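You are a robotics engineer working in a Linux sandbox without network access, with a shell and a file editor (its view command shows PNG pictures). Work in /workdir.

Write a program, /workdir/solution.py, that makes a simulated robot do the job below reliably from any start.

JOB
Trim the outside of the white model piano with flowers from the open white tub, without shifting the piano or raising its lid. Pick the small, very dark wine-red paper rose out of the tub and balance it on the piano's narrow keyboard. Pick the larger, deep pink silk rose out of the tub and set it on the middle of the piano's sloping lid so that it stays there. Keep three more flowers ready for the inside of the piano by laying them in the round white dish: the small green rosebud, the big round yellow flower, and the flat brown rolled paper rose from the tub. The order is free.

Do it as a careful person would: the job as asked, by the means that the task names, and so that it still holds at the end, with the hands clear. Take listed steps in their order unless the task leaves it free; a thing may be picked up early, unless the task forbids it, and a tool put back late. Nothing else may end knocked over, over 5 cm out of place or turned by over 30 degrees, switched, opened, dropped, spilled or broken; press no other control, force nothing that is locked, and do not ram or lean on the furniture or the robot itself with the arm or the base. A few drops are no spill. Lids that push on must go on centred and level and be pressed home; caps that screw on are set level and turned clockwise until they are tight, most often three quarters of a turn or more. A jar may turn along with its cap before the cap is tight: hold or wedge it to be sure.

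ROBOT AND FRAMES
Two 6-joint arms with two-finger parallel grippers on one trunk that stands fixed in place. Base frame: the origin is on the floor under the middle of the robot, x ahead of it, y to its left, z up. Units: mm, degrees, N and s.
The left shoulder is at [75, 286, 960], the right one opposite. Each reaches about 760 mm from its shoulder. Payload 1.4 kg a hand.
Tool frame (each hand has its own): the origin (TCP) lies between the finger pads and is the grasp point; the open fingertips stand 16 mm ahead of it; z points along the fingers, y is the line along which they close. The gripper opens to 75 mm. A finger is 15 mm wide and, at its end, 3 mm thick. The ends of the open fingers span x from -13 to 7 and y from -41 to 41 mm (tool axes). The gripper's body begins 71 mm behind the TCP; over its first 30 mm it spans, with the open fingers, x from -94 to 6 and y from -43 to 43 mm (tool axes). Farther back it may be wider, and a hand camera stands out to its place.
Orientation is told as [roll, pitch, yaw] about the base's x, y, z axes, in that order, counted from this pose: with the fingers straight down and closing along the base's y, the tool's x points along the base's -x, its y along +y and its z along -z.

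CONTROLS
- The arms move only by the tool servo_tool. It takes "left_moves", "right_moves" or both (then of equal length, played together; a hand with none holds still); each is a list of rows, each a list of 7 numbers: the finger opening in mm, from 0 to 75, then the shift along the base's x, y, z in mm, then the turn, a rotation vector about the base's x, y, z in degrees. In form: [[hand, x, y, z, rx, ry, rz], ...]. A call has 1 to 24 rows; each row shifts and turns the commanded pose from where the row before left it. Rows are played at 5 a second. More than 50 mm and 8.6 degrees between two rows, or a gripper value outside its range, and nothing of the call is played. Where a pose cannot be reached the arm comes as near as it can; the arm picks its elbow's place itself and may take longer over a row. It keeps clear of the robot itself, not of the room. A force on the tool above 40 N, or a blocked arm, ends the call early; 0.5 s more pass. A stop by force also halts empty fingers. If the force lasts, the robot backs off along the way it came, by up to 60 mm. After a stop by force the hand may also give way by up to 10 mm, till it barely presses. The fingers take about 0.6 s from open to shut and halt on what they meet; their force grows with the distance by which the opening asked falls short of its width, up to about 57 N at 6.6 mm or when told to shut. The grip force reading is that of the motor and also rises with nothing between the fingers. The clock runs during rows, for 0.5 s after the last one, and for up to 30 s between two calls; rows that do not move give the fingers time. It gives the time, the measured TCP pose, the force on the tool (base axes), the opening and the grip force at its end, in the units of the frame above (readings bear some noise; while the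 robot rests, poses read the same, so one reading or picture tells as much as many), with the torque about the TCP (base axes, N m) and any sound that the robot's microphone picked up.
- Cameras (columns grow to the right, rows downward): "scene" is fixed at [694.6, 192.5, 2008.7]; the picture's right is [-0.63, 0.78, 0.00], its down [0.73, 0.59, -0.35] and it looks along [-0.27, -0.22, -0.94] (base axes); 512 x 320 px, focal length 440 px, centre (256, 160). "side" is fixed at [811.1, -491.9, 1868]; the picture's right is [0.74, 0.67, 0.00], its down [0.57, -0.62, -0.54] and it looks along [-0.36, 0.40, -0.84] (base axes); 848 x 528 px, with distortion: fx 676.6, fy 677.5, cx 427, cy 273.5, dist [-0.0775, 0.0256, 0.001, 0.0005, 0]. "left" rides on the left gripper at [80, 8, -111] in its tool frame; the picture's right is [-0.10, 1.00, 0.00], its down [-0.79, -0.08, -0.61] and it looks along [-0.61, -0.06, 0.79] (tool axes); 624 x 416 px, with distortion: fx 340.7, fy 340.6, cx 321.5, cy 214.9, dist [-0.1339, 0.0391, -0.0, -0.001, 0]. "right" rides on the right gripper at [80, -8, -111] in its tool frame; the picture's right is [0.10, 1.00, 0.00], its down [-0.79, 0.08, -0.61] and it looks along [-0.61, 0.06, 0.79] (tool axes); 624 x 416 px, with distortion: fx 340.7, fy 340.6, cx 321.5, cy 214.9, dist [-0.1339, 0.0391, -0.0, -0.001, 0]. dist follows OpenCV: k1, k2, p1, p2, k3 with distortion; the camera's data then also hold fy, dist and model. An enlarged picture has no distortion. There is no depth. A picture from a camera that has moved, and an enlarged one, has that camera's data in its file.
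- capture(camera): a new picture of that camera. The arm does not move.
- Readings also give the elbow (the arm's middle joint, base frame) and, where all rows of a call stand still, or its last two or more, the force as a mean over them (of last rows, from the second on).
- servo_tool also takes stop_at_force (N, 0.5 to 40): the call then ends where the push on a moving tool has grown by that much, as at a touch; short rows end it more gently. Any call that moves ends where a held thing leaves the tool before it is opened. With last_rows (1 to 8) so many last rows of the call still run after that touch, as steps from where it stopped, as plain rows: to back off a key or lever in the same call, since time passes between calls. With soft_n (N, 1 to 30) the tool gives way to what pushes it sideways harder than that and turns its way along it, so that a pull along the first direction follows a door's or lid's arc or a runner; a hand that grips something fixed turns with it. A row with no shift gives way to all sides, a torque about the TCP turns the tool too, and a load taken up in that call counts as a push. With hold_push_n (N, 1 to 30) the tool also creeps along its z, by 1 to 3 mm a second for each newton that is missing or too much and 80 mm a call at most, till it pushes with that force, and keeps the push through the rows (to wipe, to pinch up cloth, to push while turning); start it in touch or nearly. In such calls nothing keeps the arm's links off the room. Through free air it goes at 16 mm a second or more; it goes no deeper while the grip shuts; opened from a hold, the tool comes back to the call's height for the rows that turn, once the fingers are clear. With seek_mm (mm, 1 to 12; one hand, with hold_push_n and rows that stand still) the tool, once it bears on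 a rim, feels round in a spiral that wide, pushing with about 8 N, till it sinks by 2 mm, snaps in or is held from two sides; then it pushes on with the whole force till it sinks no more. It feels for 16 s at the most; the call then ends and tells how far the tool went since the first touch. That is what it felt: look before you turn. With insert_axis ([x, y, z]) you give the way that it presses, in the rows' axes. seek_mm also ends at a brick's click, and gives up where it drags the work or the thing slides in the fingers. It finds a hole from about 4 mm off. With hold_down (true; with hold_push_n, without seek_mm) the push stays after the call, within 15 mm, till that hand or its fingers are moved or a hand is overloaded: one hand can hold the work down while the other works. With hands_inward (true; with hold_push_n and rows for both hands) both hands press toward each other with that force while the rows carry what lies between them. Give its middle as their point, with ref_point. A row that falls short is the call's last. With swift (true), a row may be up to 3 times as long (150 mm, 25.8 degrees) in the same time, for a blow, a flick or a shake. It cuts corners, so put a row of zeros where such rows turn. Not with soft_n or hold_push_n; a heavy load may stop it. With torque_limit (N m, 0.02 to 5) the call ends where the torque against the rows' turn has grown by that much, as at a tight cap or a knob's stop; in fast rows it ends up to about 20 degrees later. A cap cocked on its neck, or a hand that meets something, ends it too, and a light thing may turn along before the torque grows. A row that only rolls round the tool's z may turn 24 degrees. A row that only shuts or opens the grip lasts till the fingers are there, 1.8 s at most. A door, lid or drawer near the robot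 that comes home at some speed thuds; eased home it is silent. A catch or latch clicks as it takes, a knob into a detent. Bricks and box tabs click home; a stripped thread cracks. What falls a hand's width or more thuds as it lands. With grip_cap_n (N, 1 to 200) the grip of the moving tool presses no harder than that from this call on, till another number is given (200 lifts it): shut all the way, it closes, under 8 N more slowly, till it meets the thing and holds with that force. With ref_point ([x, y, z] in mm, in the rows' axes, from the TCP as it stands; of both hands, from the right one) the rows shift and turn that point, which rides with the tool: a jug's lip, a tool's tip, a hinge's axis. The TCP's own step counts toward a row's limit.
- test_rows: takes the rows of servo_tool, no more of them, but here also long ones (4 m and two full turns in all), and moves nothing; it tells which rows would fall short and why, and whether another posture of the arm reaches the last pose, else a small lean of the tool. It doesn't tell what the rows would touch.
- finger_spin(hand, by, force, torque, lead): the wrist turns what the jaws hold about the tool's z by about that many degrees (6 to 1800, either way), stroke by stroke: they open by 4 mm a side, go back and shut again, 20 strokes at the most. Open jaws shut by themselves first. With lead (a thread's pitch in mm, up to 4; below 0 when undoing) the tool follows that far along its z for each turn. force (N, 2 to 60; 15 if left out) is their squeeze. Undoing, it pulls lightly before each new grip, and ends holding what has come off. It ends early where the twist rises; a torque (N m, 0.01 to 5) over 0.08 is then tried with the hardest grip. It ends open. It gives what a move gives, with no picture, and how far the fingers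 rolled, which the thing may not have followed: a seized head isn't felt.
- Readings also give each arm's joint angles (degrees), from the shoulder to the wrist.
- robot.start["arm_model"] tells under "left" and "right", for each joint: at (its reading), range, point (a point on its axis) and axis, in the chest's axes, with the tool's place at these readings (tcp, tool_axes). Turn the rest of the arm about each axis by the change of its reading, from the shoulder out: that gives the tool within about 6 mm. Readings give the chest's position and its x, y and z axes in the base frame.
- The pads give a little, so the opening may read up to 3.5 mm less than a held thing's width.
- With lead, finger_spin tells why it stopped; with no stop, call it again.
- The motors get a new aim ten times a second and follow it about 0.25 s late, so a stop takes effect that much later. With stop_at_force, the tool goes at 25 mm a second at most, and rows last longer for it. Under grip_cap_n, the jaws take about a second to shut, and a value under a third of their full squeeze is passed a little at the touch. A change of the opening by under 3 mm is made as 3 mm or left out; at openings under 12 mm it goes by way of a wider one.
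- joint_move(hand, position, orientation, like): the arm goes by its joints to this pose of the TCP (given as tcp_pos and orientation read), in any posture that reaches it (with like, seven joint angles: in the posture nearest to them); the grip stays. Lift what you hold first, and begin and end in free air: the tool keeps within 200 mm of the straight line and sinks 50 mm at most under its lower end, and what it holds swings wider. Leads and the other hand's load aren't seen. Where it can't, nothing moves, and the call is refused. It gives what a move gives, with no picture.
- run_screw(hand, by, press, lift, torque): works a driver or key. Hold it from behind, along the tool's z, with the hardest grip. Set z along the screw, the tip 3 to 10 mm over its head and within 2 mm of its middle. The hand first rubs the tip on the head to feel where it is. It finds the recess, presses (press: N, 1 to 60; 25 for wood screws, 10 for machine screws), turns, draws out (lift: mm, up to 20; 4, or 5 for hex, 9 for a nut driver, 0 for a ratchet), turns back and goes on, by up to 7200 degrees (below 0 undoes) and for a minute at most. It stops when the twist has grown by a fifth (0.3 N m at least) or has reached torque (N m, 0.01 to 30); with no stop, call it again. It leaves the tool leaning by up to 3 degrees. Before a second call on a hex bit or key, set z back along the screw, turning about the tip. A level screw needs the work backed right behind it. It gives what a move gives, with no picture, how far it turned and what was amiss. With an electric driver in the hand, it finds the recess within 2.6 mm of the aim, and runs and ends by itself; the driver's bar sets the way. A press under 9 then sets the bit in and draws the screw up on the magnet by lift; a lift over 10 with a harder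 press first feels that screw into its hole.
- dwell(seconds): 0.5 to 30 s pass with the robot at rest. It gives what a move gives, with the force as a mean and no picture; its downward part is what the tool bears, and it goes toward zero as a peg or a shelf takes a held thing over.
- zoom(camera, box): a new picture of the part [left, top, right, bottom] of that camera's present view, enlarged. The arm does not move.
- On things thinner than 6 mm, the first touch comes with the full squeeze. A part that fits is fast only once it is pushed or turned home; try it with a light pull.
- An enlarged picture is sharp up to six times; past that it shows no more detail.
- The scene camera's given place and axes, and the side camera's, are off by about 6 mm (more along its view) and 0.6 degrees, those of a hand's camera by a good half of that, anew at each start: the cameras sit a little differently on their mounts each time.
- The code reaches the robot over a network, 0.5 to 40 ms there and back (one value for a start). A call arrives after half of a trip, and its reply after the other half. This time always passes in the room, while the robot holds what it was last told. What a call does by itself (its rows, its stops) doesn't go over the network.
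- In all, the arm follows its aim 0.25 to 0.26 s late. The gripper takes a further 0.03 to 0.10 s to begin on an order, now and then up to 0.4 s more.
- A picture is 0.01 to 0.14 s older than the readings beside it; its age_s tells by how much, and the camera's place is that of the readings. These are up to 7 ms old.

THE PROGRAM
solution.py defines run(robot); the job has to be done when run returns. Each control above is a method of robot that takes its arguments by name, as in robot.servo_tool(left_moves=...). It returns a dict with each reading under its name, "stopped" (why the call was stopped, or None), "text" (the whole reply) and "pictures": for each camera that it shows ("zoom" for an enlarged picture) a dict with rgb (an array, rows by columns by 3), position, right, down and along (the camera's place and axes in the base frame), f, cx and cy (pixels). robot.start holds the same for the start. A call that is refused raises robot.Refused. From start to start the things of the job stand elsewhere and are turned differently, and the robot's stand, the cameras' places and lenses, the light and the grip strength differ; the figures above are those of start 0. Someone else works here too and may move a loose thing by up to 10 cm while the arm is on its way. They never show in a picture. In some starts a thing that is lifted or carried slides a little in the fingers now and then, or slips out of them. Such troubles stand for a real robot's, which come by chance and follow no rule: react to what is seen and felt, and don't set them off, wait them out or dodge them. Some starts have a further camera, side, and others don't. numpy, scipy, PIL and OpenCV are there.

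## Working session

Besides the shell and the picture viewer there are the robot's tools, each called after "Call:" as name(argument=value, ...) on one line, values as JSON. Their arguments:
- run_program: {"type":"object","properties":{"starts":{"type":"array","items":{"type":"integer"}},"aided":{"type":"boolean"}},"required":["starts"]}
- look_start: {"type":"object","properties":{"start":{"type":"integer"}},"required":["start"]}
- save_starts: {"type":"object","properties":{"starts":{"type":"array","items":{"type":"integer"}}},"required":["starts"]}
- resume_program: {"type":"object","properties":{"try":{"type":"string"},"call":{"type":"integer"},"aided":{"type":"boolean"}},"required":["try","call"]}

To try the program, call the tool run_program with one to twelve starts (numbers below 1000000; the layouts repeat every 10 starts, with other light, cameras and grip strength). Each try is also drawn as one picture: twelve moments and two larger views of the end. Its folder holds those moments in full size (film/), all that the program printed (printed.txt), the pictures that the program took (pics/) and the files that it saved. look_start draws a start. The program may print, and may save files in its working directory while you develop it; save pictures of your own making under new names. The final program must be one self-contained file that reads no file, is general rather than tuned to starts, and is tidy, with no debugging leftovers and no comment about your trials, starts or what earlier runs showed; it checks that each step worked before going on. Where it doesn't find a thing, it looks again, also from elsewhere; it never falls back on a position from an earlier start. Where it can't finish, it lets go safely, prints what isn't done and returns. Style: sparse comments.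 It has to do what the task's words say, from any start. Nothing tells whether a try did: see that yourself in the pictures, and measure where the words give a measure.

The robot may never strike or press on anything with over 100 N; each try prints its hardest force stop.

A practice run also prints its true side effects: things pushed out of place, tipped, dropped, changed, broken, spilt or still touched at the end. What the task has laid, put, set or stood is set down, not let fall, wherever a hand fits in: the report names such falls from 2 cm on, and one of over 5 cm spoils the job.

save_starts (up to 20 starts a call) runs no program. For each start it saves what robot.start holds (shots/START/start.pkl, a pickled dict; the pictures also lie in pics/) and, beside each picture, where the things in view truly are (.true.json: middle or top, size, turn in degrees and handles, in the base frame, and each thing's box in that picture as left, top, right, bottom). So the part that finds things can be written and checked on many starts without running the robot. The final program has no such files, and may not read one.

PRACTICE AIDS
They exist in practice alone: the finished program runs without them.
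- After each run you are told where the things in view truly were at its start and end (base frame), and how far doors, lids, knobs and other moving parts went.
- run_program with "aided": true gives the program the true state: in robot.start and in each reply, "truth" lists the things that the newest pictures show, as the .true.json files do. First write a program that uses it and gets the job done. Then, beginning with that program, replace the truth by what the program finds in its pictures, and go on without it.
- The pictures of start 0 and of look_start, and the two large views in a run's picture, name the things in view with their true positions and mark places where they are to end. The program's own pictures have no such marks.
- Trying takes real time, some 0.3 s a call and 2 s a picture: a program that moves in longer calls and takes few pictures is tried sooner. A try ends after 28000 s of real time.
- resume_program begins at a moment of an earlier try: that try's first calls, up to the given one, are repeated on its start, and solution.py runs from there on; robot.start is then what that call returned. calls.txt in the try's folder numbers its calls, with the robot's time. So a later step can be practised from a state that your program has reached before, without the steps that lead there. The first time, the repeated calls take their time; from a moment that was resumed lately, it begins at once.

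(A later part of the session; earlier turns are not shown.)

```bash
cd /workdir && ls && wc -l src/*.py && cat build.sh stub.py && cat src/10_base.py src/20_chain.py
```

```text
__pycache__
an.py
an2.py
build.sh
cal9.pkl
calfit.py
dat.py
devlib.py
fr.py
fr2.py
harness.py
kin.py
m4.pkl
main.py
meas.py
mont.py
off.py
ortho.py
pics
reg.py
revive.py
rp.py
runs
shots
solution.py
src
start0
stub.py
summ.py
sv.py
t1.py
t10.py
t11.py
t2.py
t3.py
t4.py
t5.py
t6.py
t7.py
t8.py
t9.py
tr.py
v
w.pkl
  187 src/10_base.py
   42 src/20_chain.py
  171 src/30_calib.py
  125 src/40_arm.py
  151 src/50_bench.py
  134 src/55_sight.py
  117 src/60_plan.py
  284 src/70_job.py
 1211 total
cd /workdir; cat src/*.py > main.py
import sys; sys.path.insert(0,'/workdir')
from harness import run
"""Trims the model piano with two roses and lays three more flowers in the dish.

The hand cameras are located by matching the table's grain against a top view from the scene
camera, which corrects the arms' readings. Units are mm and degrees, in the base frame.
"""
from dataclasses import dataclass, field, replace
from functools import lru_cache
from itertools import product

import cv2
import numpy as np
from scipy.ndimage import distance_transform_edt, map_coordinates
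from scipy.optimize import least_squares
from scipy.spatial.transform import Rotation

UP = np.array([0.0, 0.0, 1.0])
CIRCLE = np.array([[np.cos(a), np.sin(a), 0] for a in np.radians(range(0, 360, 30))])
FINGERS_DOWN = np.diag([-1.0, 1.0, -1.0])
HANDS = ("right", "left")
FULL_OPENING = 75
TABLE_GUESS = 760.0
WORK_AREA = np.array([[150.0, -350.0], [830.0, 430.0]])


class Trouble(Exception):
    """A step did not work."""


def norm(v):
    return np.linalg.norm(v, axis=-1)


def turn(vector):
    return Rotation.from_rotvec(vector, degrees=True).as_matrix()


def turn_vector(matrix):
    return Rotation.from_matrix(matrix).as_rotvec(degrees=True)


def attitude(yaw, tilt=0.0, roll=0.0):
    """Tool axes with the fingertips swung forward by tilt, heading along yaw."""
    return turn([0, 0, yaw]) @ turn([0, -tilt, 0]) @ turn([roll, 0, 0]) @ FINGERS_DOWN


def lifted(xy, z):
    xy = np.asarray(xy, float)[..., :2]
    return np.concatenate([xy, np.broadcast_to(z, xy.shape[:-1])[..., None]], -1)


def blur(image, sigma):
    return cv2.GaussianBlur(image, (0, 0), sigma)


@dataclass
class Pose:
    p: np.ndarray
    R: np.ndarray

    def __call__(self, points):
        return np.asarray(points, float) @ self.R.T + self.p

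    def __matmul__(self, other):
        return Pose(self(other.p), self.R @ other.R)

    def local(self, points):
        return (np.asarray(points, float) - self.p) @ self.R

    def inverse(self):
        return Pose(-self.p @ self.R, self.R.T)

    def shifted(self, shift):
        return Pose(self.p + shift, self.R)

    def moved(self, step):
        return Pose(self.p + step[:3], turn(step[3:]) @ self.R)

    def step_to(self, other):
        return np.r_[other.p - self.p, turn_vector(other.R @ self.R.T)]


@dataclass
class View:
    """A picture without distortion, with the pose of its camera."""
    rgb: np.ndarray
    f: float
    centre: np.ndarray
    pose: Pose

    @staticmethod
    def of(picture):
        axes = Rotation.from_matrix(np.array([picture[k] for k in ("right", "down", "along")]).T)
        return View(picture["rgb"], picture["f"], np.array([picture["cx"], picture["cy"]]) - 0.5,
                    Pose(np.array(picture["position"], float), axes.as_matrix()))

    @property
    def size(self):
        return np.array(self.rgb.shape[1::-1])

    def project(self, points):
        q = self.pose.local(points)
        return self.f * q[..., :2] / np.maximum(q[..., 2:], 1.0) + self.centre

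    def sees(self, points, margin=0):
        uv = self.project(points)
        return ((uv >= margin) & (uv <= self.size - 1 - margin)).all(-1)

    def rays(self, uv):
        return lifted((np.asarray(uv) - self.centre) / self.f, 1.0) @ self.pose.R.T

    def hit(self, uv, z):
        rays = self.rays(uv)
        return self.pose.p + rays * ((z - self.pose.p[2]) / np.minimum(rays[..., 2:], -1e-3))

    def scale(self, point):
        """Pixels per mm at a point."""
        return self.f / self.pose.local(point)[..., 2]

    def top_view(self, grid, z, image=None):
        """The picture laid on the level z, and where that is valid."""
        image = self.rgb if image is None else image
        lens = np.array([[self.f, 0, self.centre[0]], [0, self.f, self.centre[1]], [0, 0, 1]])
        plane = np.c_[[0, grid.cell, 0], [grid.cell, 0, 0], lifted(grid.origin, z) - self.pose.p]
        warp = lens @ self.pose.R.T @ plane
        how = dict(dsize=grid.shape[::-1], flags=cv2.INTER_LINEAR | cv2.WARP_INVERSE_MAP)
        valid = cv2.warpPerspective(np.full(image.shape[:2], 255, np.uint8), warp, **how) == 255
        rows, cols = np.ogrid[:grid.shape[0], :grid.shape[1]]
        valid &= warp[2, 0] * cols + warp[2, 1] * rows + warp[2, 2] > 0
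        return cv2.warpPerspective(image, warp, **how), valid


@dataclass
class Grid:
    """A raster on a level: rows run along x, columns along y."""
    origin: np.ndarray
    shape: tuple
    cell: float

    @staticmethod
    def over(low, high, cell):
        low = np.asarray(low, float)
        return Grid(low, tuple(int(n) for n in np.ceil((high - low) / cell)), cell)

    def index(self, points):
        return (np.asarray(points)[..., :2] - self.origin) / self.cell

    def point(self, index):
        return self.origin + np.asarray(index) * self.cell

    def points(self):
        return self.point(np.moveaxis(np.indices(self.shape), 0, -1))

    def fill(self, outline):
        mask = np.zeros(self.shape, np.uint8)
        cv2.fillPoly(mask, [np.int32(self.index(outline)[:, ::-1] * 16)], 1, shift=4)
        return mask


def sample(image, uv):
    return map_coordinates(image, [uv[..., 1], uv[..., 0]], order=1, mode="nearest")


def spread(corners, spacing):
    """Evenly spaced points along a polyline."""
    corners = np.asarray(corners, float)
    run = np.r_[0, np.cumsum(norm(np.diff(corners, axis=0)))]
    return np.stack([np.interp(np.arange(0, run[-1], spacing), run, c) for c in corners.T], -1)


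def contrast(image, uv, offset):
    """How much brighter the picture is on one side of a chain of pixels than on the other."""
    along = np.gradient(uv, axis=-2)
    across = along[..., ::-1] * [1, -1] * offset / norm(along)[..., None]
    return sample(image, uv + across) - sample(image, uv - across)


def best_of(score, middle, reach, step):
    """Maximises a score, which takes rows of parameters, on a grid and then on finer ones."""
    middle, reach, step = (np.array(v, float) for v in (middle, reach, step))
    for _ in range(6):
        axes = [np.arange(-n, n + 1) * s for n, s in zip(np.round(reach / step), step)]
        tries = middle + np.stack(np.meshgrid(*axes), -1).reshape(-1, len(axes))
        scores = np.concatenate([score(part) for part in np.array_split(tries, len(tries) // 500 + 1)])
        middle, reach, step = tries[scores.argmax()], np.minimum(reach, step), step / 2
    return middle, scores.max()


class Chain:
    """Kinematics of one arm, in terms of its readings."""
    JOINTS = [0, 1, 3, 4, 5, 6]

    def __init__(self, start, hand):
        model = {k: np.array(v) for k, v in start["arm_model"][hand].items()}
        chest = Pose(np.array(start["chest position"]), np.array(start["chest axes"]).T)
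        self.rest, self.limits = model["at"][self.JOINTS], model["range"][self.JOINTS]
        self.points = chest(model["point"][self.JOINTS])
        axes = model["axis"][self.JOINTS] @ chest.R.T
        self.axes = axes / norm(axes)[:, None]
        self.tool = chest @ Pose(model["tcp"], Rotation.from_matrix(model["tool_axes"].T).as_matrix())

    def forward(self, q):
        """The tool's pose, its change per degree of each joint, and each joint's lever for gravity."""
        shift, rotation, axes, points = np.zeros(3), np.eye(3), [], []
        for axis, point, step in zip(self.axes, self.points, turn(self.axes * (q - self.rest)[:, None])):
            axes.append(rotation @ axis)
            points.append(rotation @ point + shift)
            rotation = rotation @ step
            shift = points[-1] - rotation @ point
        tool, axes, points = Pose(shift, rotation) @ self.tool, np.array(axes), np.array(points)
        jacobian = np.vstack([np.radians(np.cross(axes, tool.p - points)).T, axes.T])
        return tool, jacobian, np.cross(axes, points[-1] - points)[:, 2] / 300

    def solve(self, pose, q=None):
        """Joint angles for a pose, regardless of their limits; None if it is too far."""
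        q = np.array(self.rest if q is None else q, float)
        for _ in range(25):
            tool, jacobian, _ = self.forward(q)
            miss = tool.step_to(pose)
            if norm(miss) < 0.02:
                return q
            step = np.linalg.solve(jacobian.T @ jacobian + 1e-4 * np.eye(6), jacobian.T @ miss)
            q += step * min(1.0, 25 / np.abs(step).max())
            q[2] = max(q[2], 0.0)
        return None

    def leeway(self, q):
        return -np.inf if q is None else min((q - self.limits[:, 0]).min(), (self.limits[:, 1] - q).min())
```

```bash
cd /workdir && cat src/30_calib.py src/40_arm.py
```

```text
def grain(image, valid):
    """The fine pattern of a top view, freed from light and shade."""
    weight = valid.astype(np.float32)
    level = np.log(image.astype(np.float32).mean(2) + 8) * weight
    fine, coarse = (blur(level, s) / (blur(weight, s) + 1e-6) for s in (1.0, 3.3))
    detail = (fine - coarse) * weight
    return detail / (np.sqrt(blur(detail ** 2, 4)) + 0.003)


class TableMap:
    """The table's grain as the scene camera shows it."""
    PATCH = 16

    def __init__(self, view, z):
        self.grid, self.z, self.view = Grid.over(*WORK_AREA, 0.6), z, view
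        self.grain = grain(*view.top_view(self.grid, z))

    def window(self, points, margin=0):
        index = self.grid.index(points)
        low = np.clip(np.floor(index.min(0)) - margin, 0, self.grid.shape).astype(int)
        high = np.clip(np.ceil(index.max(0)) + margin, 0, self.grid.shape).astype(int)
        return np.s_[low[0]:high[0], low[1]:high[1]], Grid(self.grid.point(low), tuple(high - low), self.grid.cell)

    def pairs(self, view, search):
        """Spots of the table where a view shows them, and where the map has them."""
        half, reach = self.PATCH, int(search / self.grid.cell)
        spots = view.hit(np.mgrid[0.03:0.98:26j, 0.04:0.8:17j].reshape(2, -1).T * view.size, self.z)
        index = np.unique(np.round(self.grid.index(spots[footprint(view, spots) < 2.8]) / 12) * 12, axis=0)
        index = index[((index > half + reach) & (index < np.array(self.grid.shape) - half - reach)).all(1)]
        pairs = []
        if len(index):
            window, part = self.window(self.grid.point(index), half + 2)
            image, valid = view.top_view(part, self.z)
            pattern = grain(image, valid)
        for i, j in index.astype(int):
            a, b = i - window[0].start, j - window[1].start
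            patch = np.s_[a - half:a + half, b - half:b + half]
            if not valid[patch].all():
                continue
            around = self.grain[i - half - reach:i + half + reach, j - half - reach:j + half + reach]
            score = cv2.matchTemplate(around, pattern[patch], cv2.TM_CCOEFF_NORMED)
            _, best, _, (v, u) = cv2.minMaxLoc(score)
            if best > 0.42 and 0 < min(u, v) and max(u, v) < 2 * reach:
                ridge = (score > 0.7 * best).sum() > 40
                fine = peak_offset(*score[u - 1:u + 2, v]), peak_offset(*score[u, v - 1:v + 2])
                if not ridge:
                    pairs.append([[i, j], [i + u - reach + fine[0], j + v - reach + fine[1]]])
        return lifted(self.grid.point(np.reshape(pairs, (-1, 2, 2))), self.z).swapaxes(0, 1)

    def match(self, view, search):
        """Pixels of a view and the scene camera's pixels of the same spots on the table."""
        for radius in (search, 3):
            seen, mapped = self.pairs(view, radius)
            if len(seen) < 10:
                return None
            _, agree = cv2.findHomography(seen[:, :2].copy(), mapped[:, :2].copy(), cv2.RANSAC, 0.6 + radius / 40)
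            if agree is None or agree.sum() < 10:
                return None
            pixels, mapped = view.project(seen[agree.ravel() > 0]), mapped[agree.ravel() > 0]

            def misses(step):
                moved = replace(view, pose=view.pose.moved(step))
                return np.r_[(moved.hit(pixels, self.z) - mapped)[:, :2].ravel(), step / [30, 30, 30, 5, 5, 5]]

            fit = least_squares(misses, np.zeros(6), loss="soft_l1", f_scale=0.4)
            view = replace(view, pose=view.pose.moved(fit.x))
        good = norm(fit.fun[:-6].reshape(-1, 2)) < 0.9
        return (pixels[good], self.view.project(mapped[good])) if good.sum() >= 10 else None


def footprint(view, points):
    """Length on the table that one pixel covers at these points."""
    return norm(points - view.pose.p) ** 2 / np.abs(view.pose.p[2] - points[..., 2]) / view.f


def peak_offset(before, peak, after):
    return 0.5 * (before - after) / np.minimum(before - 2 * peak + after, -1e-9)


class Calibration:
    """Kalman filter for the scene camera's error, the table's height and the errors of the arms.

    An arm's share: joint offsets, sag, its base's pose, the camera's twist, and passing play.
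    """
    ROOM = np.array([7, 7, 10, 0.6, 0.6, 0.6, 40])
    ARM = np.array([0.4, 0.5, 0.5, 2.5, 2.5, 2.5, 0.4, 0.4, 1.2, 2.0, 2.0, 2.0, 0.2, 0.2,
                    0.35, 0.35, 0.35, 0.8, 0.8, 0.5, 0.12, 0.12, 0.15])

    def __init__(self, table):
        self.state = np.zeros(7 + 2 * len(self.ARM))
        self.cover = np.diag(np.r_[self.ROOM, self.ARM, self.ARM] ** 2)
        self.guess, self.last, self.free = table, {}, np.arange(7)

    @property
    def table(self):
        return self.guess + self.state[6]

    def share(self, hand):
        return 7 + len(self.ARM) * HANDS.index(hand) + np.arange(len(self.ARM))

    def fading(self, hand, tool):
        step = self.last.get(hand, tool).step_to(tool)
        return np.exp(-(norm(step[:3]) + 3 * norm(step[3:])) / 150)

    def effects(self, chain, q):
        tool, jacobian, lever = chain.forward(q)
        base_tilt = np.vstack([np.radians(np.cross(np.eye(3)[:2], tool.p - chain.points[0])).T, np.eye(3, 2)])
        return np.hstack([jacobian, (jacobian * lever)[:, 1:4], np.eye(6, 3), base_tilt,
                          np.vstack([np.zeros((3, 3)), tool.R]), np.eye(6)])

    def error(self, hand, chain, q, tool):
        """The step from the tool's read pose to its true one."""
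        share = self.state[self.share(hand)]
        share[-6:] *= self.fading(hand, tool)
        return self.effects(chain, q) @ share

    def scene(self, view):
        return replace(view, pose=view.pose.moved(self.state[:6]))

    def update(self, hand, chain, q, tool, view, scene_view, pixels, scene_pixels):
        """Takes in matched pixels; the view's pose is that of its camera in the tool's frame."""
        play, keep = self.share(hand)[-6:], np.ones(len(self.state))
        keep[play] = self.fading(hand, tool)
        state, cover = self.state * keep, self.cover * np.outer(keep, keep)
        cover[play, play] += (1 - keep[play] ** 2 + 0.05) * self.ARM[-6:] ** 2
        link = np.zeros((13, len(state)))
        link[:6, self.share(hand)], link[6 + self.free, self.free] = self.effects(chain, q), 1
        link = link[:6 + len(self.free)]
        prior, scatter = link @ state, link @ cover @ link.T
        whiten = np.linalg.inv(np.linalg.cholesky(scatter))

        def misses(x):
            room = np.r_[x[6:], state[len(self.free):7]]
            seen = replace(view, pose=tool.moved(x[:6]) @ view.pose)
            spots = seen.hit(pixels, self.guess + room[6])
            mapped = replace(scene_view, pose=scene_view.pose.moved(room[:6])).hit(scene_pixels, self.guess + room[6])
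            noise = 0.15 + 0.2 * footprint(seen, spots)
            return np.r_[whiten @ (x - prior), ((spots - mapped)[:, :2] / noise[:, None]).ravel()]

        fit = least_squares(misses, prior, method="lm")
        if np.sqrt(np.mean(fit.fun[len(prior):] ** 2)) > 1.5 or norm(fit.fun[:len(prior)]) > 9:
            return False
        gain = cover @ link.T @ np.linalg.inv(scatter)
        self.state = state + gain @ (fit.x - prior)
        self.cover = cover - gain @ (scatter - np.linalg.inv(fit.jac.T @ fit.jac)) @ gain.T
        self.last[hand] = tool
        return True

    def fix_room(self):
        """From here on the scene camera and the table define the frame."""
        room = self.cover[:, :7]
        self.cover = self.cover - room @ np.linalg.solve(room[:7], room.T)
        self.free = np.arange(0)


def mount_error(views):
    """How far a hand camera sits from its told place, judged by the outline of the open fingers."""
    view, image = views[0], blur(np.mean([v.rgb.mean(2) for v in views], 0), 0.8)
    edge = spread([[5, 45.2, -8], [5, 40.8, 16], [5, 38.1, 16], [-6, 37.7, 15], [-28, 38.2, -10]], 1.0)

    def score(shifts):
        shifts = (shifts @ view.pose.R.T)[:, None]
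        return np.mean([np.tanh(-side * contrast(image, view.project(edge * [1, side, 1] - shifts), 1.0) / 25)
                        for side in (-1, 1)], axis=(0, 2))

    shift, fit = best_of(score, [0, 0, 0], [12, 12, 15], [1, 1, 3])
    if fit < 0.6:
        raise Trouble("a hand camera does not show its fingers")
    return view.pose.R @ shift


def between(start, end, stride=25.0):
    """Poses on the straight way, at most stride apart."""
    step = start.step_to(end)
    count = int(np.ceil(max(norm(step[:3]) / stride, norm(step[3:]) / 4.5, 1)))
    return [start.moved(step * (k + 1) / count) for k in range(count)]


class Arm:
    """One arm, moved in true poses: its readings are corrected and its commands lead the friction."""
    FRICTION = np.array([0.2, 0.72, 0.5, 0.48, 0.32, 0.2])
    TOUCH = 0.45

    def __init__(self, robot, hand, calibration):
        self.robot, self.hand, self.calibration = robot, hand, calibration
        self.chain = Chain(robot.start, hand)
        self.q, self.opening, self.heading = self.chain.rest, FULL_OPENING, np.zeros(6)
        self.lead = np.outer([-1, 1], self.FRICTION)
        self.note(robot.start)
        self.command, self.other = self.read, None
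        self.mount = self.read.inverse() @ View.of(robot.start["pictures"][hand]).pose

    def note(self, reply):
        axes = Rotation.from_euler("xyz", reply[self.hand + "_orientation"], degrees=True).as_matrix()
        self.read = Pose(np.array(reply[self.hand + "_tcp_pos"], float), axes @ FINGERS_DOWN)
        self.q, self.squeeze = self.chain.solve(self.read, self.q), reply[self.hand + "_gripper_force"]

    @property
    def pose(self):
        return self.read.moved(self.calibration.error(self.hand, self.chain, self.q, self.read))

    def joints(self, pose, q=None):
        """The joint readings at which the tool truly has this pose; None if it is too far."""
        q, read = self.q if q is None else q, pose
        for _ in range(2):
            read = pose.moved(-self.calibration.error(self.hand, self.chain, q, read))
            q = self.chain.solve(read, q)
            if q is None:
                break
        return q

    def reaches(self, pose, leeway=3.0):
        return self.chain.leeway(self.joints(pose)) > leeway

    def play(self, rows):
        """Returns why the rows were cut short, if they were; that resets the commands of both arms."""
        for first in range(0, len(rows), 24):
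            reply = self.robot.servo_tool(**{self.hand + "_moves": rows[first:first + 24]})
            self.note(reply)
            if reply["stopped"]:
                for arm in (self, self.other):
                    arm.note(reply)
                    arm.command = arm.read
                return reply["stopped"]
        return None

    def follow(self, poses):
        q, command, rows, heading = self.q, self.command, [], self.heading
        for pose in poses:
            goal = self.joints(pose, q)
            if self.chain.leeway(goal) < 0:
                raise Trouble(f"the {self.hand} arm cannot reach {pose.p.round()}")
            heading = np.clip((goal - q) / 0.08, -1, 1)
            aim = goal + self.lead.mean(0) + heading * (self.lead[1] - self.lead[0]) / 2
            aim = self.chain.forward(np.clip(aim, *(self.chain.limits + [0.3, -0.3]).T))[0]
            rows.append([float(self.opening), *command.step_to(aim).tolist()])
            q, command = goal, aim
        self.command, self.heading = command, heading
        stopped = self.play(rows + [[float(self.opening)] + [0.0] * 6] * 2)
        if stopped:
            raise Trouble(f"the {self.hand} arm was {stopped}")
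        pushed = np.abs(heading) == 1
        side = (heading[pushed] > 0).astype(int)
        self.lead[side, pushed] += 0.6 * np.clip(q - self.q, -0.5, 0.5)[pushed]
        self.lead = np.clip(self.lead, np.outer([-1, 1], self.FRICTION) - 1, np.outer([-1, 1], self.FRICTION) + 1)

    def go(self, *poses, stride=25.0):
        self.follow([step for a, b in zip((self.pose, *poses), poses) for step in between(a, b, stride)])

    def settle(self, pose, within=0.8, tries=8):
        for _ in range(tries):
            if norm(self.pose.p - pose.p) < within:
                break
            self.go(pose, stride=4.0)

    def set_opening(self, *openings):
        self.opening = openings[-1]
        self.play([[float(opening)] + [0.0] * 6 for opening in (*openings, self.opening)])

    def feels(self, force):
        """Whether the squeeze stays above this force; a single reading is noisy, and high while the fingers move."""
        readings = [self.squeeze]
        for _ in range(2):
            self.set_opening(self.opening)
            readings.append(self.squeeze)
        return np.median(readings) > force

    def grip(self, widest, least, force):
        """Closes a little farther each time, letting the thing right itself in between, till it is lightly held."""
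        for opening in range(round(widest), round(least), -1):
            self.set_opening(opening + 3, opening)
            trace("grip", opening, self.squeeze)
            if self.squeeze > force and self.feels(force):
                return True
        return False

    def release(self, opening):
        self.set_opening(*range(self.opening + 3, max(opening, self.opening + 3) + 1, 3))

    def still_holds(self):
        if self.squeeze > 2 * self.TOUCH or self.feels(self.TOUCH):
            return True
        self.set_opening(self.opening - 3)
        return self.feels(self.TOUCH)

    def picture(self):
        """A picture of the hand's camera, with the camera's pose in the tool's frame."""
        return replace(zoom(self.robot, self.hand), pose=self.mount)


def zoom(robot, camera, box=None):
    if box is None:
        box = [0, 0, *robot.start["pictures"][camera]["rgb"].shape[1::-1]]
    return View.of(robot.zoom(camera=camera, box=[int(b) for b in box])["pictures"]["zoom"])
```

```bash
cd /workdir && cat src/50_bench.py src/55_sight.py
```

```text
@dataclass(frozen=True)
class Kind:
    name: str
    hue: float
    radius: float
    height: float
    bite: float  # how far behind the fingertips its middle is held
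    squeeze: float


PINK = Kind("pink silk rose", 15, 21.5, 30, 9, 2.0)
WINE = Kind("wine-red paper rose", 34, 14, 23, 5, 1.5)
YELLOW = Kind("yellow flower", 76, 21.5, 29, 7, 2.0)
GREEN = Kind("green rosebud", 89, 13, 26, 6, 2.0)
ROLLED = Kind("rolled paper rose", 73, 12, 15, 4, 2.5)
KINDS = (YELLOW, PINK, WINE, GREEN, ROLLED)


@dataclass
class Flower:
    kind: Kind
    middle: np.ndarray
    ellipse: np.ndarray

    def half_width(self, direction):
        direction = direction[..., :2] / (norm(direction[..., :2])[..., None] + 1e-9)
        return np.sqrt(np.einsum("...i,ij,...j", direction, self.ellipse, direction))

    def distance(self, points):
        offset = points - self.middle
        return prism(norm(offset[..., :2]) - self.half_width(offset), offset[..., 2] - self.kind.height / 2)


def prism(side, top):
    """Distance from an upright body, given those from its side and from its top."""
    return np.hypot(np.maximum(side, 0), np.maximum(top, 0)) + np.minimum(np.maximum(side, top), 0)


def box_side(points, middle, half, radius=0.0):
    x, y = np.moveaxis(np.abs(points[..., :2] - middle) - half + radius, -1, 0)
    return prism(x, y) - radius


def rounded_box(half, radius):
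    angles = np.radians([90 * quarter + a for quarter in range(4) for a in range(0, 91, 15)])
    corners = np.repeat([[1, 1], [-1, 1], [-1, -1], [1, -1]], 7, axis=0) * (np.array(half) - radius)
    points = corners + radius * np.c_[np.cos(angles), np.sin(angles)]
    return spread(np.vstack([points, points[:1]]), 2.0)


class Piano:
    """Frame: x along the keys to the lid's high side, y from the wall behind the keys to the tail."""
    name, YAWS = "piano", 360
    KEYS, SLOPE = 61.0, 11.9
    LID = np.array([(-80.3, -4), (-73, -4), (-71, 0), (63, 0), (65, -4), (69.3, -4), (69.3, 40), (68, 48), (64, 55),
                    (55, 61), (43, 69), (36, 77), (32.5, 85), (31.5, 95), (31.5, 155), (30, 167), (26, 180),
                    (20, 190), (10, 200), (0, 204.5), (-12, 207), (-25, 208), (-40, 206.5), (-52, 203.5),
                    (-62, 198), (-70, 191), (-76, 182), (-79, 172), (-80.3, 160), (-80.3, -4)])
    BLACK_KEYS = [-71.2 + 6.78 * k for k in range(1, 21) if k % 7 in (1, 2, 4, 5, 6)]

    def __init__(self):
        edge = spread(self.LID, 2.0)
        self.outline = lifted(edge, self.lid_height(edge))
        self.grid = Grid.over([-200, -150], np.array([200, 330]), 1.0)
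        inside = self.grid.fill(self.LID)
        self.side = distance_transform_edt(1 - inside) - distance_transform_edt(inside)

    def lid_height(self, points):
        return 113 + (np.clip(points[..., 0], -80, 70) + 21.7) * np.tan(np.radians(self.SLOPE))

    def lid_side(self, points):
        return sample(self.side, self.grid.index(points)[..., ::-1])

    def ground(self, points):
        keys = np.where(box_side(points, [0, -12], [76, 13.5]) < 0, self.KEYS, 0)
        return np.where(self.lid_side(points) < 0, self.lid_height(points), keys)

    def distance(self, points):
        z = points[..., 2]
        over_lid = z - self.lid_height(points)
        return np.min([prism(self.lid_side(points), over_lid),
                       prism(box_side(points, [0, -12], [76, 13.5]), z - self.KEYS),
                       prism(box_side(np.abs(points) * [1, -1, 1], [74.5, -12], [2, 16]), z - 85)
                       + 99 * (points[..., 1] > 4),
                       prism(box_side(points, [44, 38], [27, 36]), over_lid - 4),
                       prism(box_side(points, [2, 178], [21, 29]), over_lid - 4),
                       *(prism(box_side(points, [-73, y], [23, 13]), over_lid - 5) for y in (41, 133))], axis=0)


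class Tub:
    name, YAWS = "tub", 180
    FLOOR, RIM, HALF = 3.0, 58.0, np.array([104.0, 68.0])
    outline = lifted(rounded_box(HALF, 28), RIM)

    def side(self, points):
        return box_side(points, [0, 0], self.HALF, 28)

    def ground(self, points):
        return np.where(self.side(points) < 0, self.FLOOR, 0)

    def distance(self, points):
        side, z = self.side(points), points[..., 2]
        wall = np.maximum(side, -side - np.interp(z, [0, self.RIM], [8.5, 5]))
        return np.minimum(prism(wall, z - self.RIM), prism(side, z - self.FLOOR))


class Dish:
    name, YAWS = "dish", 1
    FLOOR, RIM, FLAT, RADIUS = 8.0, 24.0, 32.0, 55.0
    outline = lifted(rounded_box([RADIUS, RADIUS], RADIUS - 0.01), RIM)

    def ground(self, points):
        return np.interp(norm(points[..., :2]), [self.FLAT, self.RADIUS], [self.FLOOR, self.RIM], right=0)

    def distance(self, points):
        out, z = norm(points[..., :2]), points[..., 2]
        slope = np.arctan2(self.RIM - self.FLOOR, self.RADIUS - self.FLAT)
        wall = (z - self.FLOOR) * np.cos(slope) - (out - self.FLAT) * np.sin(slope)
        return np.maximum(np.minimum(z - self.FLOOR, wall), prism(out - self.RADIUS, z - self.RIM))


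PIANO, TUB, DISH = Piano(), Tub(), Dish()


class Bench:
    """What is known to stand on the table."""

    def __init__(self, table):
        self.table, self.places, self.flowers = table, {}, {}

    def ground(self, points):
        heights = [thing.ground(pose.local(points)) for thing, pose in self.places.items()]
        return self.table + np.max([np.zeros(points.shape[:-1]), *heights], axis=0)

    def distance(self, points, without=None):
        return np.min([points[..., 2] - self.table,
                       *(thing.distance(pose.local(points)) for thing, pose in self.places.items()),
                       *(flower.distance(points) for kind, flower in self.flowers.items() if kind != without)], axis=0)

    def shows(self, view, flower):
        """Whether nothing that is known hides the flower from this camera."""
        rim = facing(view, flower.middle)(0.7 * flower.kind.radius * CIRCLE)
        lines = rim + (view.pose.p - rim) * np.linspace(0.15, 1, 80)[:, None, None]
        return view.sees(rim, 10).all() and self.distance(lines, flower.kind).min() > 0

    def resting(self, view, pixel, height):
        """The point on a line of sight that lies that high above its ground."""
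        line = view.hit(pixel, self.table + height + np.arange(135, -0.01, -0.5)[:, None])
        return line[np.argmax(line[:, 2] - height < self.ground(line) + 0.26)]


def brightness(rgb, sigma):
    return np.log(blur(rgb.astype(np.float32).mean(2), sigma) + 8)


def chroma(rgb, valid, sigma=1.2):
    """Redness and yellowness, relative to the mostly neutral surroundings."""
    r, g, b = np.moveaxis(np.log(blur(rgb.astype(np.float32), sigma) + 6), -1, 0)
    tint = np.dstack([r - g, (r + g) / 2 - b])
    return (tint - np.median(tint[valid], axis=0)) * valid[..., None]


def placed(points, tries):
    """Points of a thing for each row of x, y, z and yaw."""
    cos, sin = np.cos(np.radians(tries[:, 3:])), np.sin(np.radians(tries[:, 3:]))
    x, y, z = points.T
    return np.stack([cos * x - sin * y, sin * x + cos * y, z + 0 * cos], -1) + tries[:, None, :3]


def stance(pose):
    return np.r_[pose.p, np.degrees(np.arctan2(pose.R[1, 0], pose.R[0, 0]))]


def standing(row):
    return Pose(row[:3], turn([0, 0, row[3]]))


def fit_outline(view, thing, near, shown=slice(None)):
    """A light thing's pose near a guess, and how much of its outline shows."""
    scale = view.scale(near.p)
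    level = brightness(view.rgb, max(0.7 * scale, 0.8))

    def score(tries):
        edge = view.project(placed(thing.outline, tries))
        return np.tanh(contrast(level, edge, max(scale, 1.0)) / 0.12)[:, shown].mean(1)

    row, fit = best_of(score, stance(near), [5, 5, 0, 3 * (thing.YAWS > 1)], [1.25, 1.25, 1, 0.75])
    return standing(row), fit


def search_outline(view, thing, table):
    """Likely poses of a light thing anywhere in the work area."""
    grid = Grid.over(*WORK_AREA + [[-80], [80]], 2.0)
    image, valid = view.top_view(grid, table + thing.outline[:, 2].mean(), blur(view.rgb, 1.0))
    slope = np.dstack(np.gradient(brightness(image, 1.3))) * cv2.erode(np.uint8(valid), np.ones((9, 9)))[..., None]
    slope = np.float32(slope / (norm(slope)[..., None] + 0.03))
    middle, found = thing.outline[:, :2].mean(0), []
    half = int(norm(thing.outline[:, :2] - middle).max() / grid.cell) + 2
    for yaw in range(0, thing.YAWS, 3):
        rotation = turn([0, 0, yaw])[:2, :2]
        edge = (thing.outline[:, :2] - middle) @ rotation.T
        stencil = np.zeros((2 * half + 1, 2 * half + 1, 2), np.float32)
        np.add.at(stencil, tuple(np.int32(np.round(edge / grid.cell) + half).T), np.gradient(edge, axis=0)[:, ::-1] * [-1, 1])
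        score = cv2.matchTemplate(slope, stencil, cv2.TM_CCORR)
        spot = np.unravel_index(score.argmax(), score.shape)
        found.append((score.max(), *(grid.point(np.add(spot, half)) - rotation @ middle), table, yaw))
    return [standing(np.array(row[1:])) for row in sorted(found, reverse=True)[:2]]


def fit_keys(view, near):
    """The piano's pose from its black keys, and how well they show."""
    scale = view.scale(near([0, -8, Piano.KEYS]))
    level = brightness(view.rgb, 0.3 * scale)
    pairs = [[(x + side * 0.9, y), (x + side * 2.6, y)] for x in Piano.BLACK_KEYS for side in (-1, 1) for y in (-4, -7, -10)]
    pairs += [[(x + dx, -11.4), (x + dx, -14.6)] for x in Piano.BLACK_KEYS for dx in (-0.9, -0.3, 0.3, 0.9)]
    black, white = lifted(pairs, Piano.KEYS - 0.3).swapaxes(0, 1)
    sight = view.pose.p - near([0, -8, Piano.KEYS])
    axes = np.array([[*near.R[:, 0], 0], [*near.R[:, 1], 0], [*sight / sight[2], 0], [0, 0, 0, 1]])

    def score(tries):
        rows = stance(near) + tries @ axes
        step = sample(level, view.project(placed(white, rows))) - sample(level, view.project(placed(black, rows)))
        return np.tanh(step / 0.7).mean(1)

    row, fit = best_of(score, np.zeros(4), [5, 7, 3, 1.5], [0.7, 1, 1, 0.75])
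    return standing(stance(near) + row @ axes), fit


def facing(view, point):
    """A frame at the point whose z points at the camera."""
    z = (view.pose.p - point) / norm(view.pose.p - point)
    y = np.cross(z, view.pose.R[:, 1])
    y /= norm(y)
    return Pose(np.asarray(point, float), np.c_[np.cross(y, z), y, z])


def find_blob(view, kind, near, reach, taken=()):
    """Points that cover a flower's silhouette, on the plane through near that faces the camera."""
    frame = facing(view, near)
    extent = reach + 2.2 * kind.radius
    grid = Grid.over([-extent, -extent], np.array([extent, extent]), 0.6 if reach < 50 else 1.0)
    image, valid = replace(view, pose=frame.inverse() @ view.pose).top_view(grid, 0)
    if not valid.any():
        return None
    tint, hue = chroma(image, valid, 0.7 / grid.cell), np.radians(kind.hue)
    along, across = tint @ [np.cos(hue), np.sin(hue)], tint @ [-np.sin(hue), np.cos(hue)]
    member = np.float32(np.clip((along - 0.08) / 0.12, 0, 1) * (np.abs(across) < 0.02 + 0.3 * along))
    spots = grid.points()
    for other in taken:
        sight = frame.local(other.middle) - frame.local(view.pose.p)
        spot = sight[:2] * norm(view.pose.p - near) / -sight[2]
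        member[norm(spots - spot) < other.kind.radius] = 0
    size = kind.radius / grid.cell
    ring = norm(np.moveaxis(np.mgrid[-int(1.6 * size):int(1.6 * size) + 1, -int(1.6 * size):int(1.6 * size) + 1], 0, -1)) / size
    core, rim = ring < 0.8, (ring > 1.2) & (ring < 1.6)
    score = cv2.filter2D(member, -1, np.float32(core / core.sum() - 1.3 * rim / rim.sum())) * (norm(spots) <= reach)
    for _ in range(6):
        peak = np.unravel_index(score.argmax(), score.shape)
        if score[peak] < 0.4:
            break
        away = norm(spots - spots[peak]) / kind.radius
        score[away < 1] = 0
        mean = np.array([along[away < 0.7].mean(), across[away < 0.7].mean()])
        if mean[0] < 0.17 or abs(np.degrees(np.arctan2(mean[1], mean[0]))) > 9:
            continue
        mask = cv2.morphologyEx(np.uint8((member > 0.5) & (away < 1.45)), cv2.MORPH_OPEN, np.ones((3, 3)))
        outlines = cv2.findContours(cv2.morphologyEx(mask, cv2.MORPH_CLOSE, np.ones((5, 5))), cv2.RETR_EXTERNAL, cv2.CHAIN_APPROX_NONE)[0]
        if outlines:
            mask = cv2.fillConvexPoly(np.zeros_like(mask), cv2.convexHull(max(outlines, key=cv2.contourArea)), 1)
            return frame(lifted(spots[mask > 0], 0.0))
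    return None


def shift_between(before, after, middle, radius):
    """How far a held thing has moved across the line of sight between two pictures, and how sure that is."""
    frame = facing(before, middle)
    grid = Grid.over([-radius - 14] * 2, np.array([radius + 14] * 2), 0.4)
    old, new = (replace(view, pose=frame.inverse() @ view.pose).top_view(grid, 0)[0] for view in (before, after))
    old, new = (brightness(image, 1.0) - brightness(image, 6.0) for image in (old, new))
    core = np.s_[35:-35, 35:-35]
    score = cv2.matchTemplate(new, old[core], cv2.TM_CCOEFF_NORMED, mask=np.uint8(norm(grid.points()) < radius)[core])
    peak = np.unravel_index(score.argmax(), score.shape)
    return frame.R @ lifted((np.array(peak) - 35) * grid.cell, 0.0), score[peak]
```

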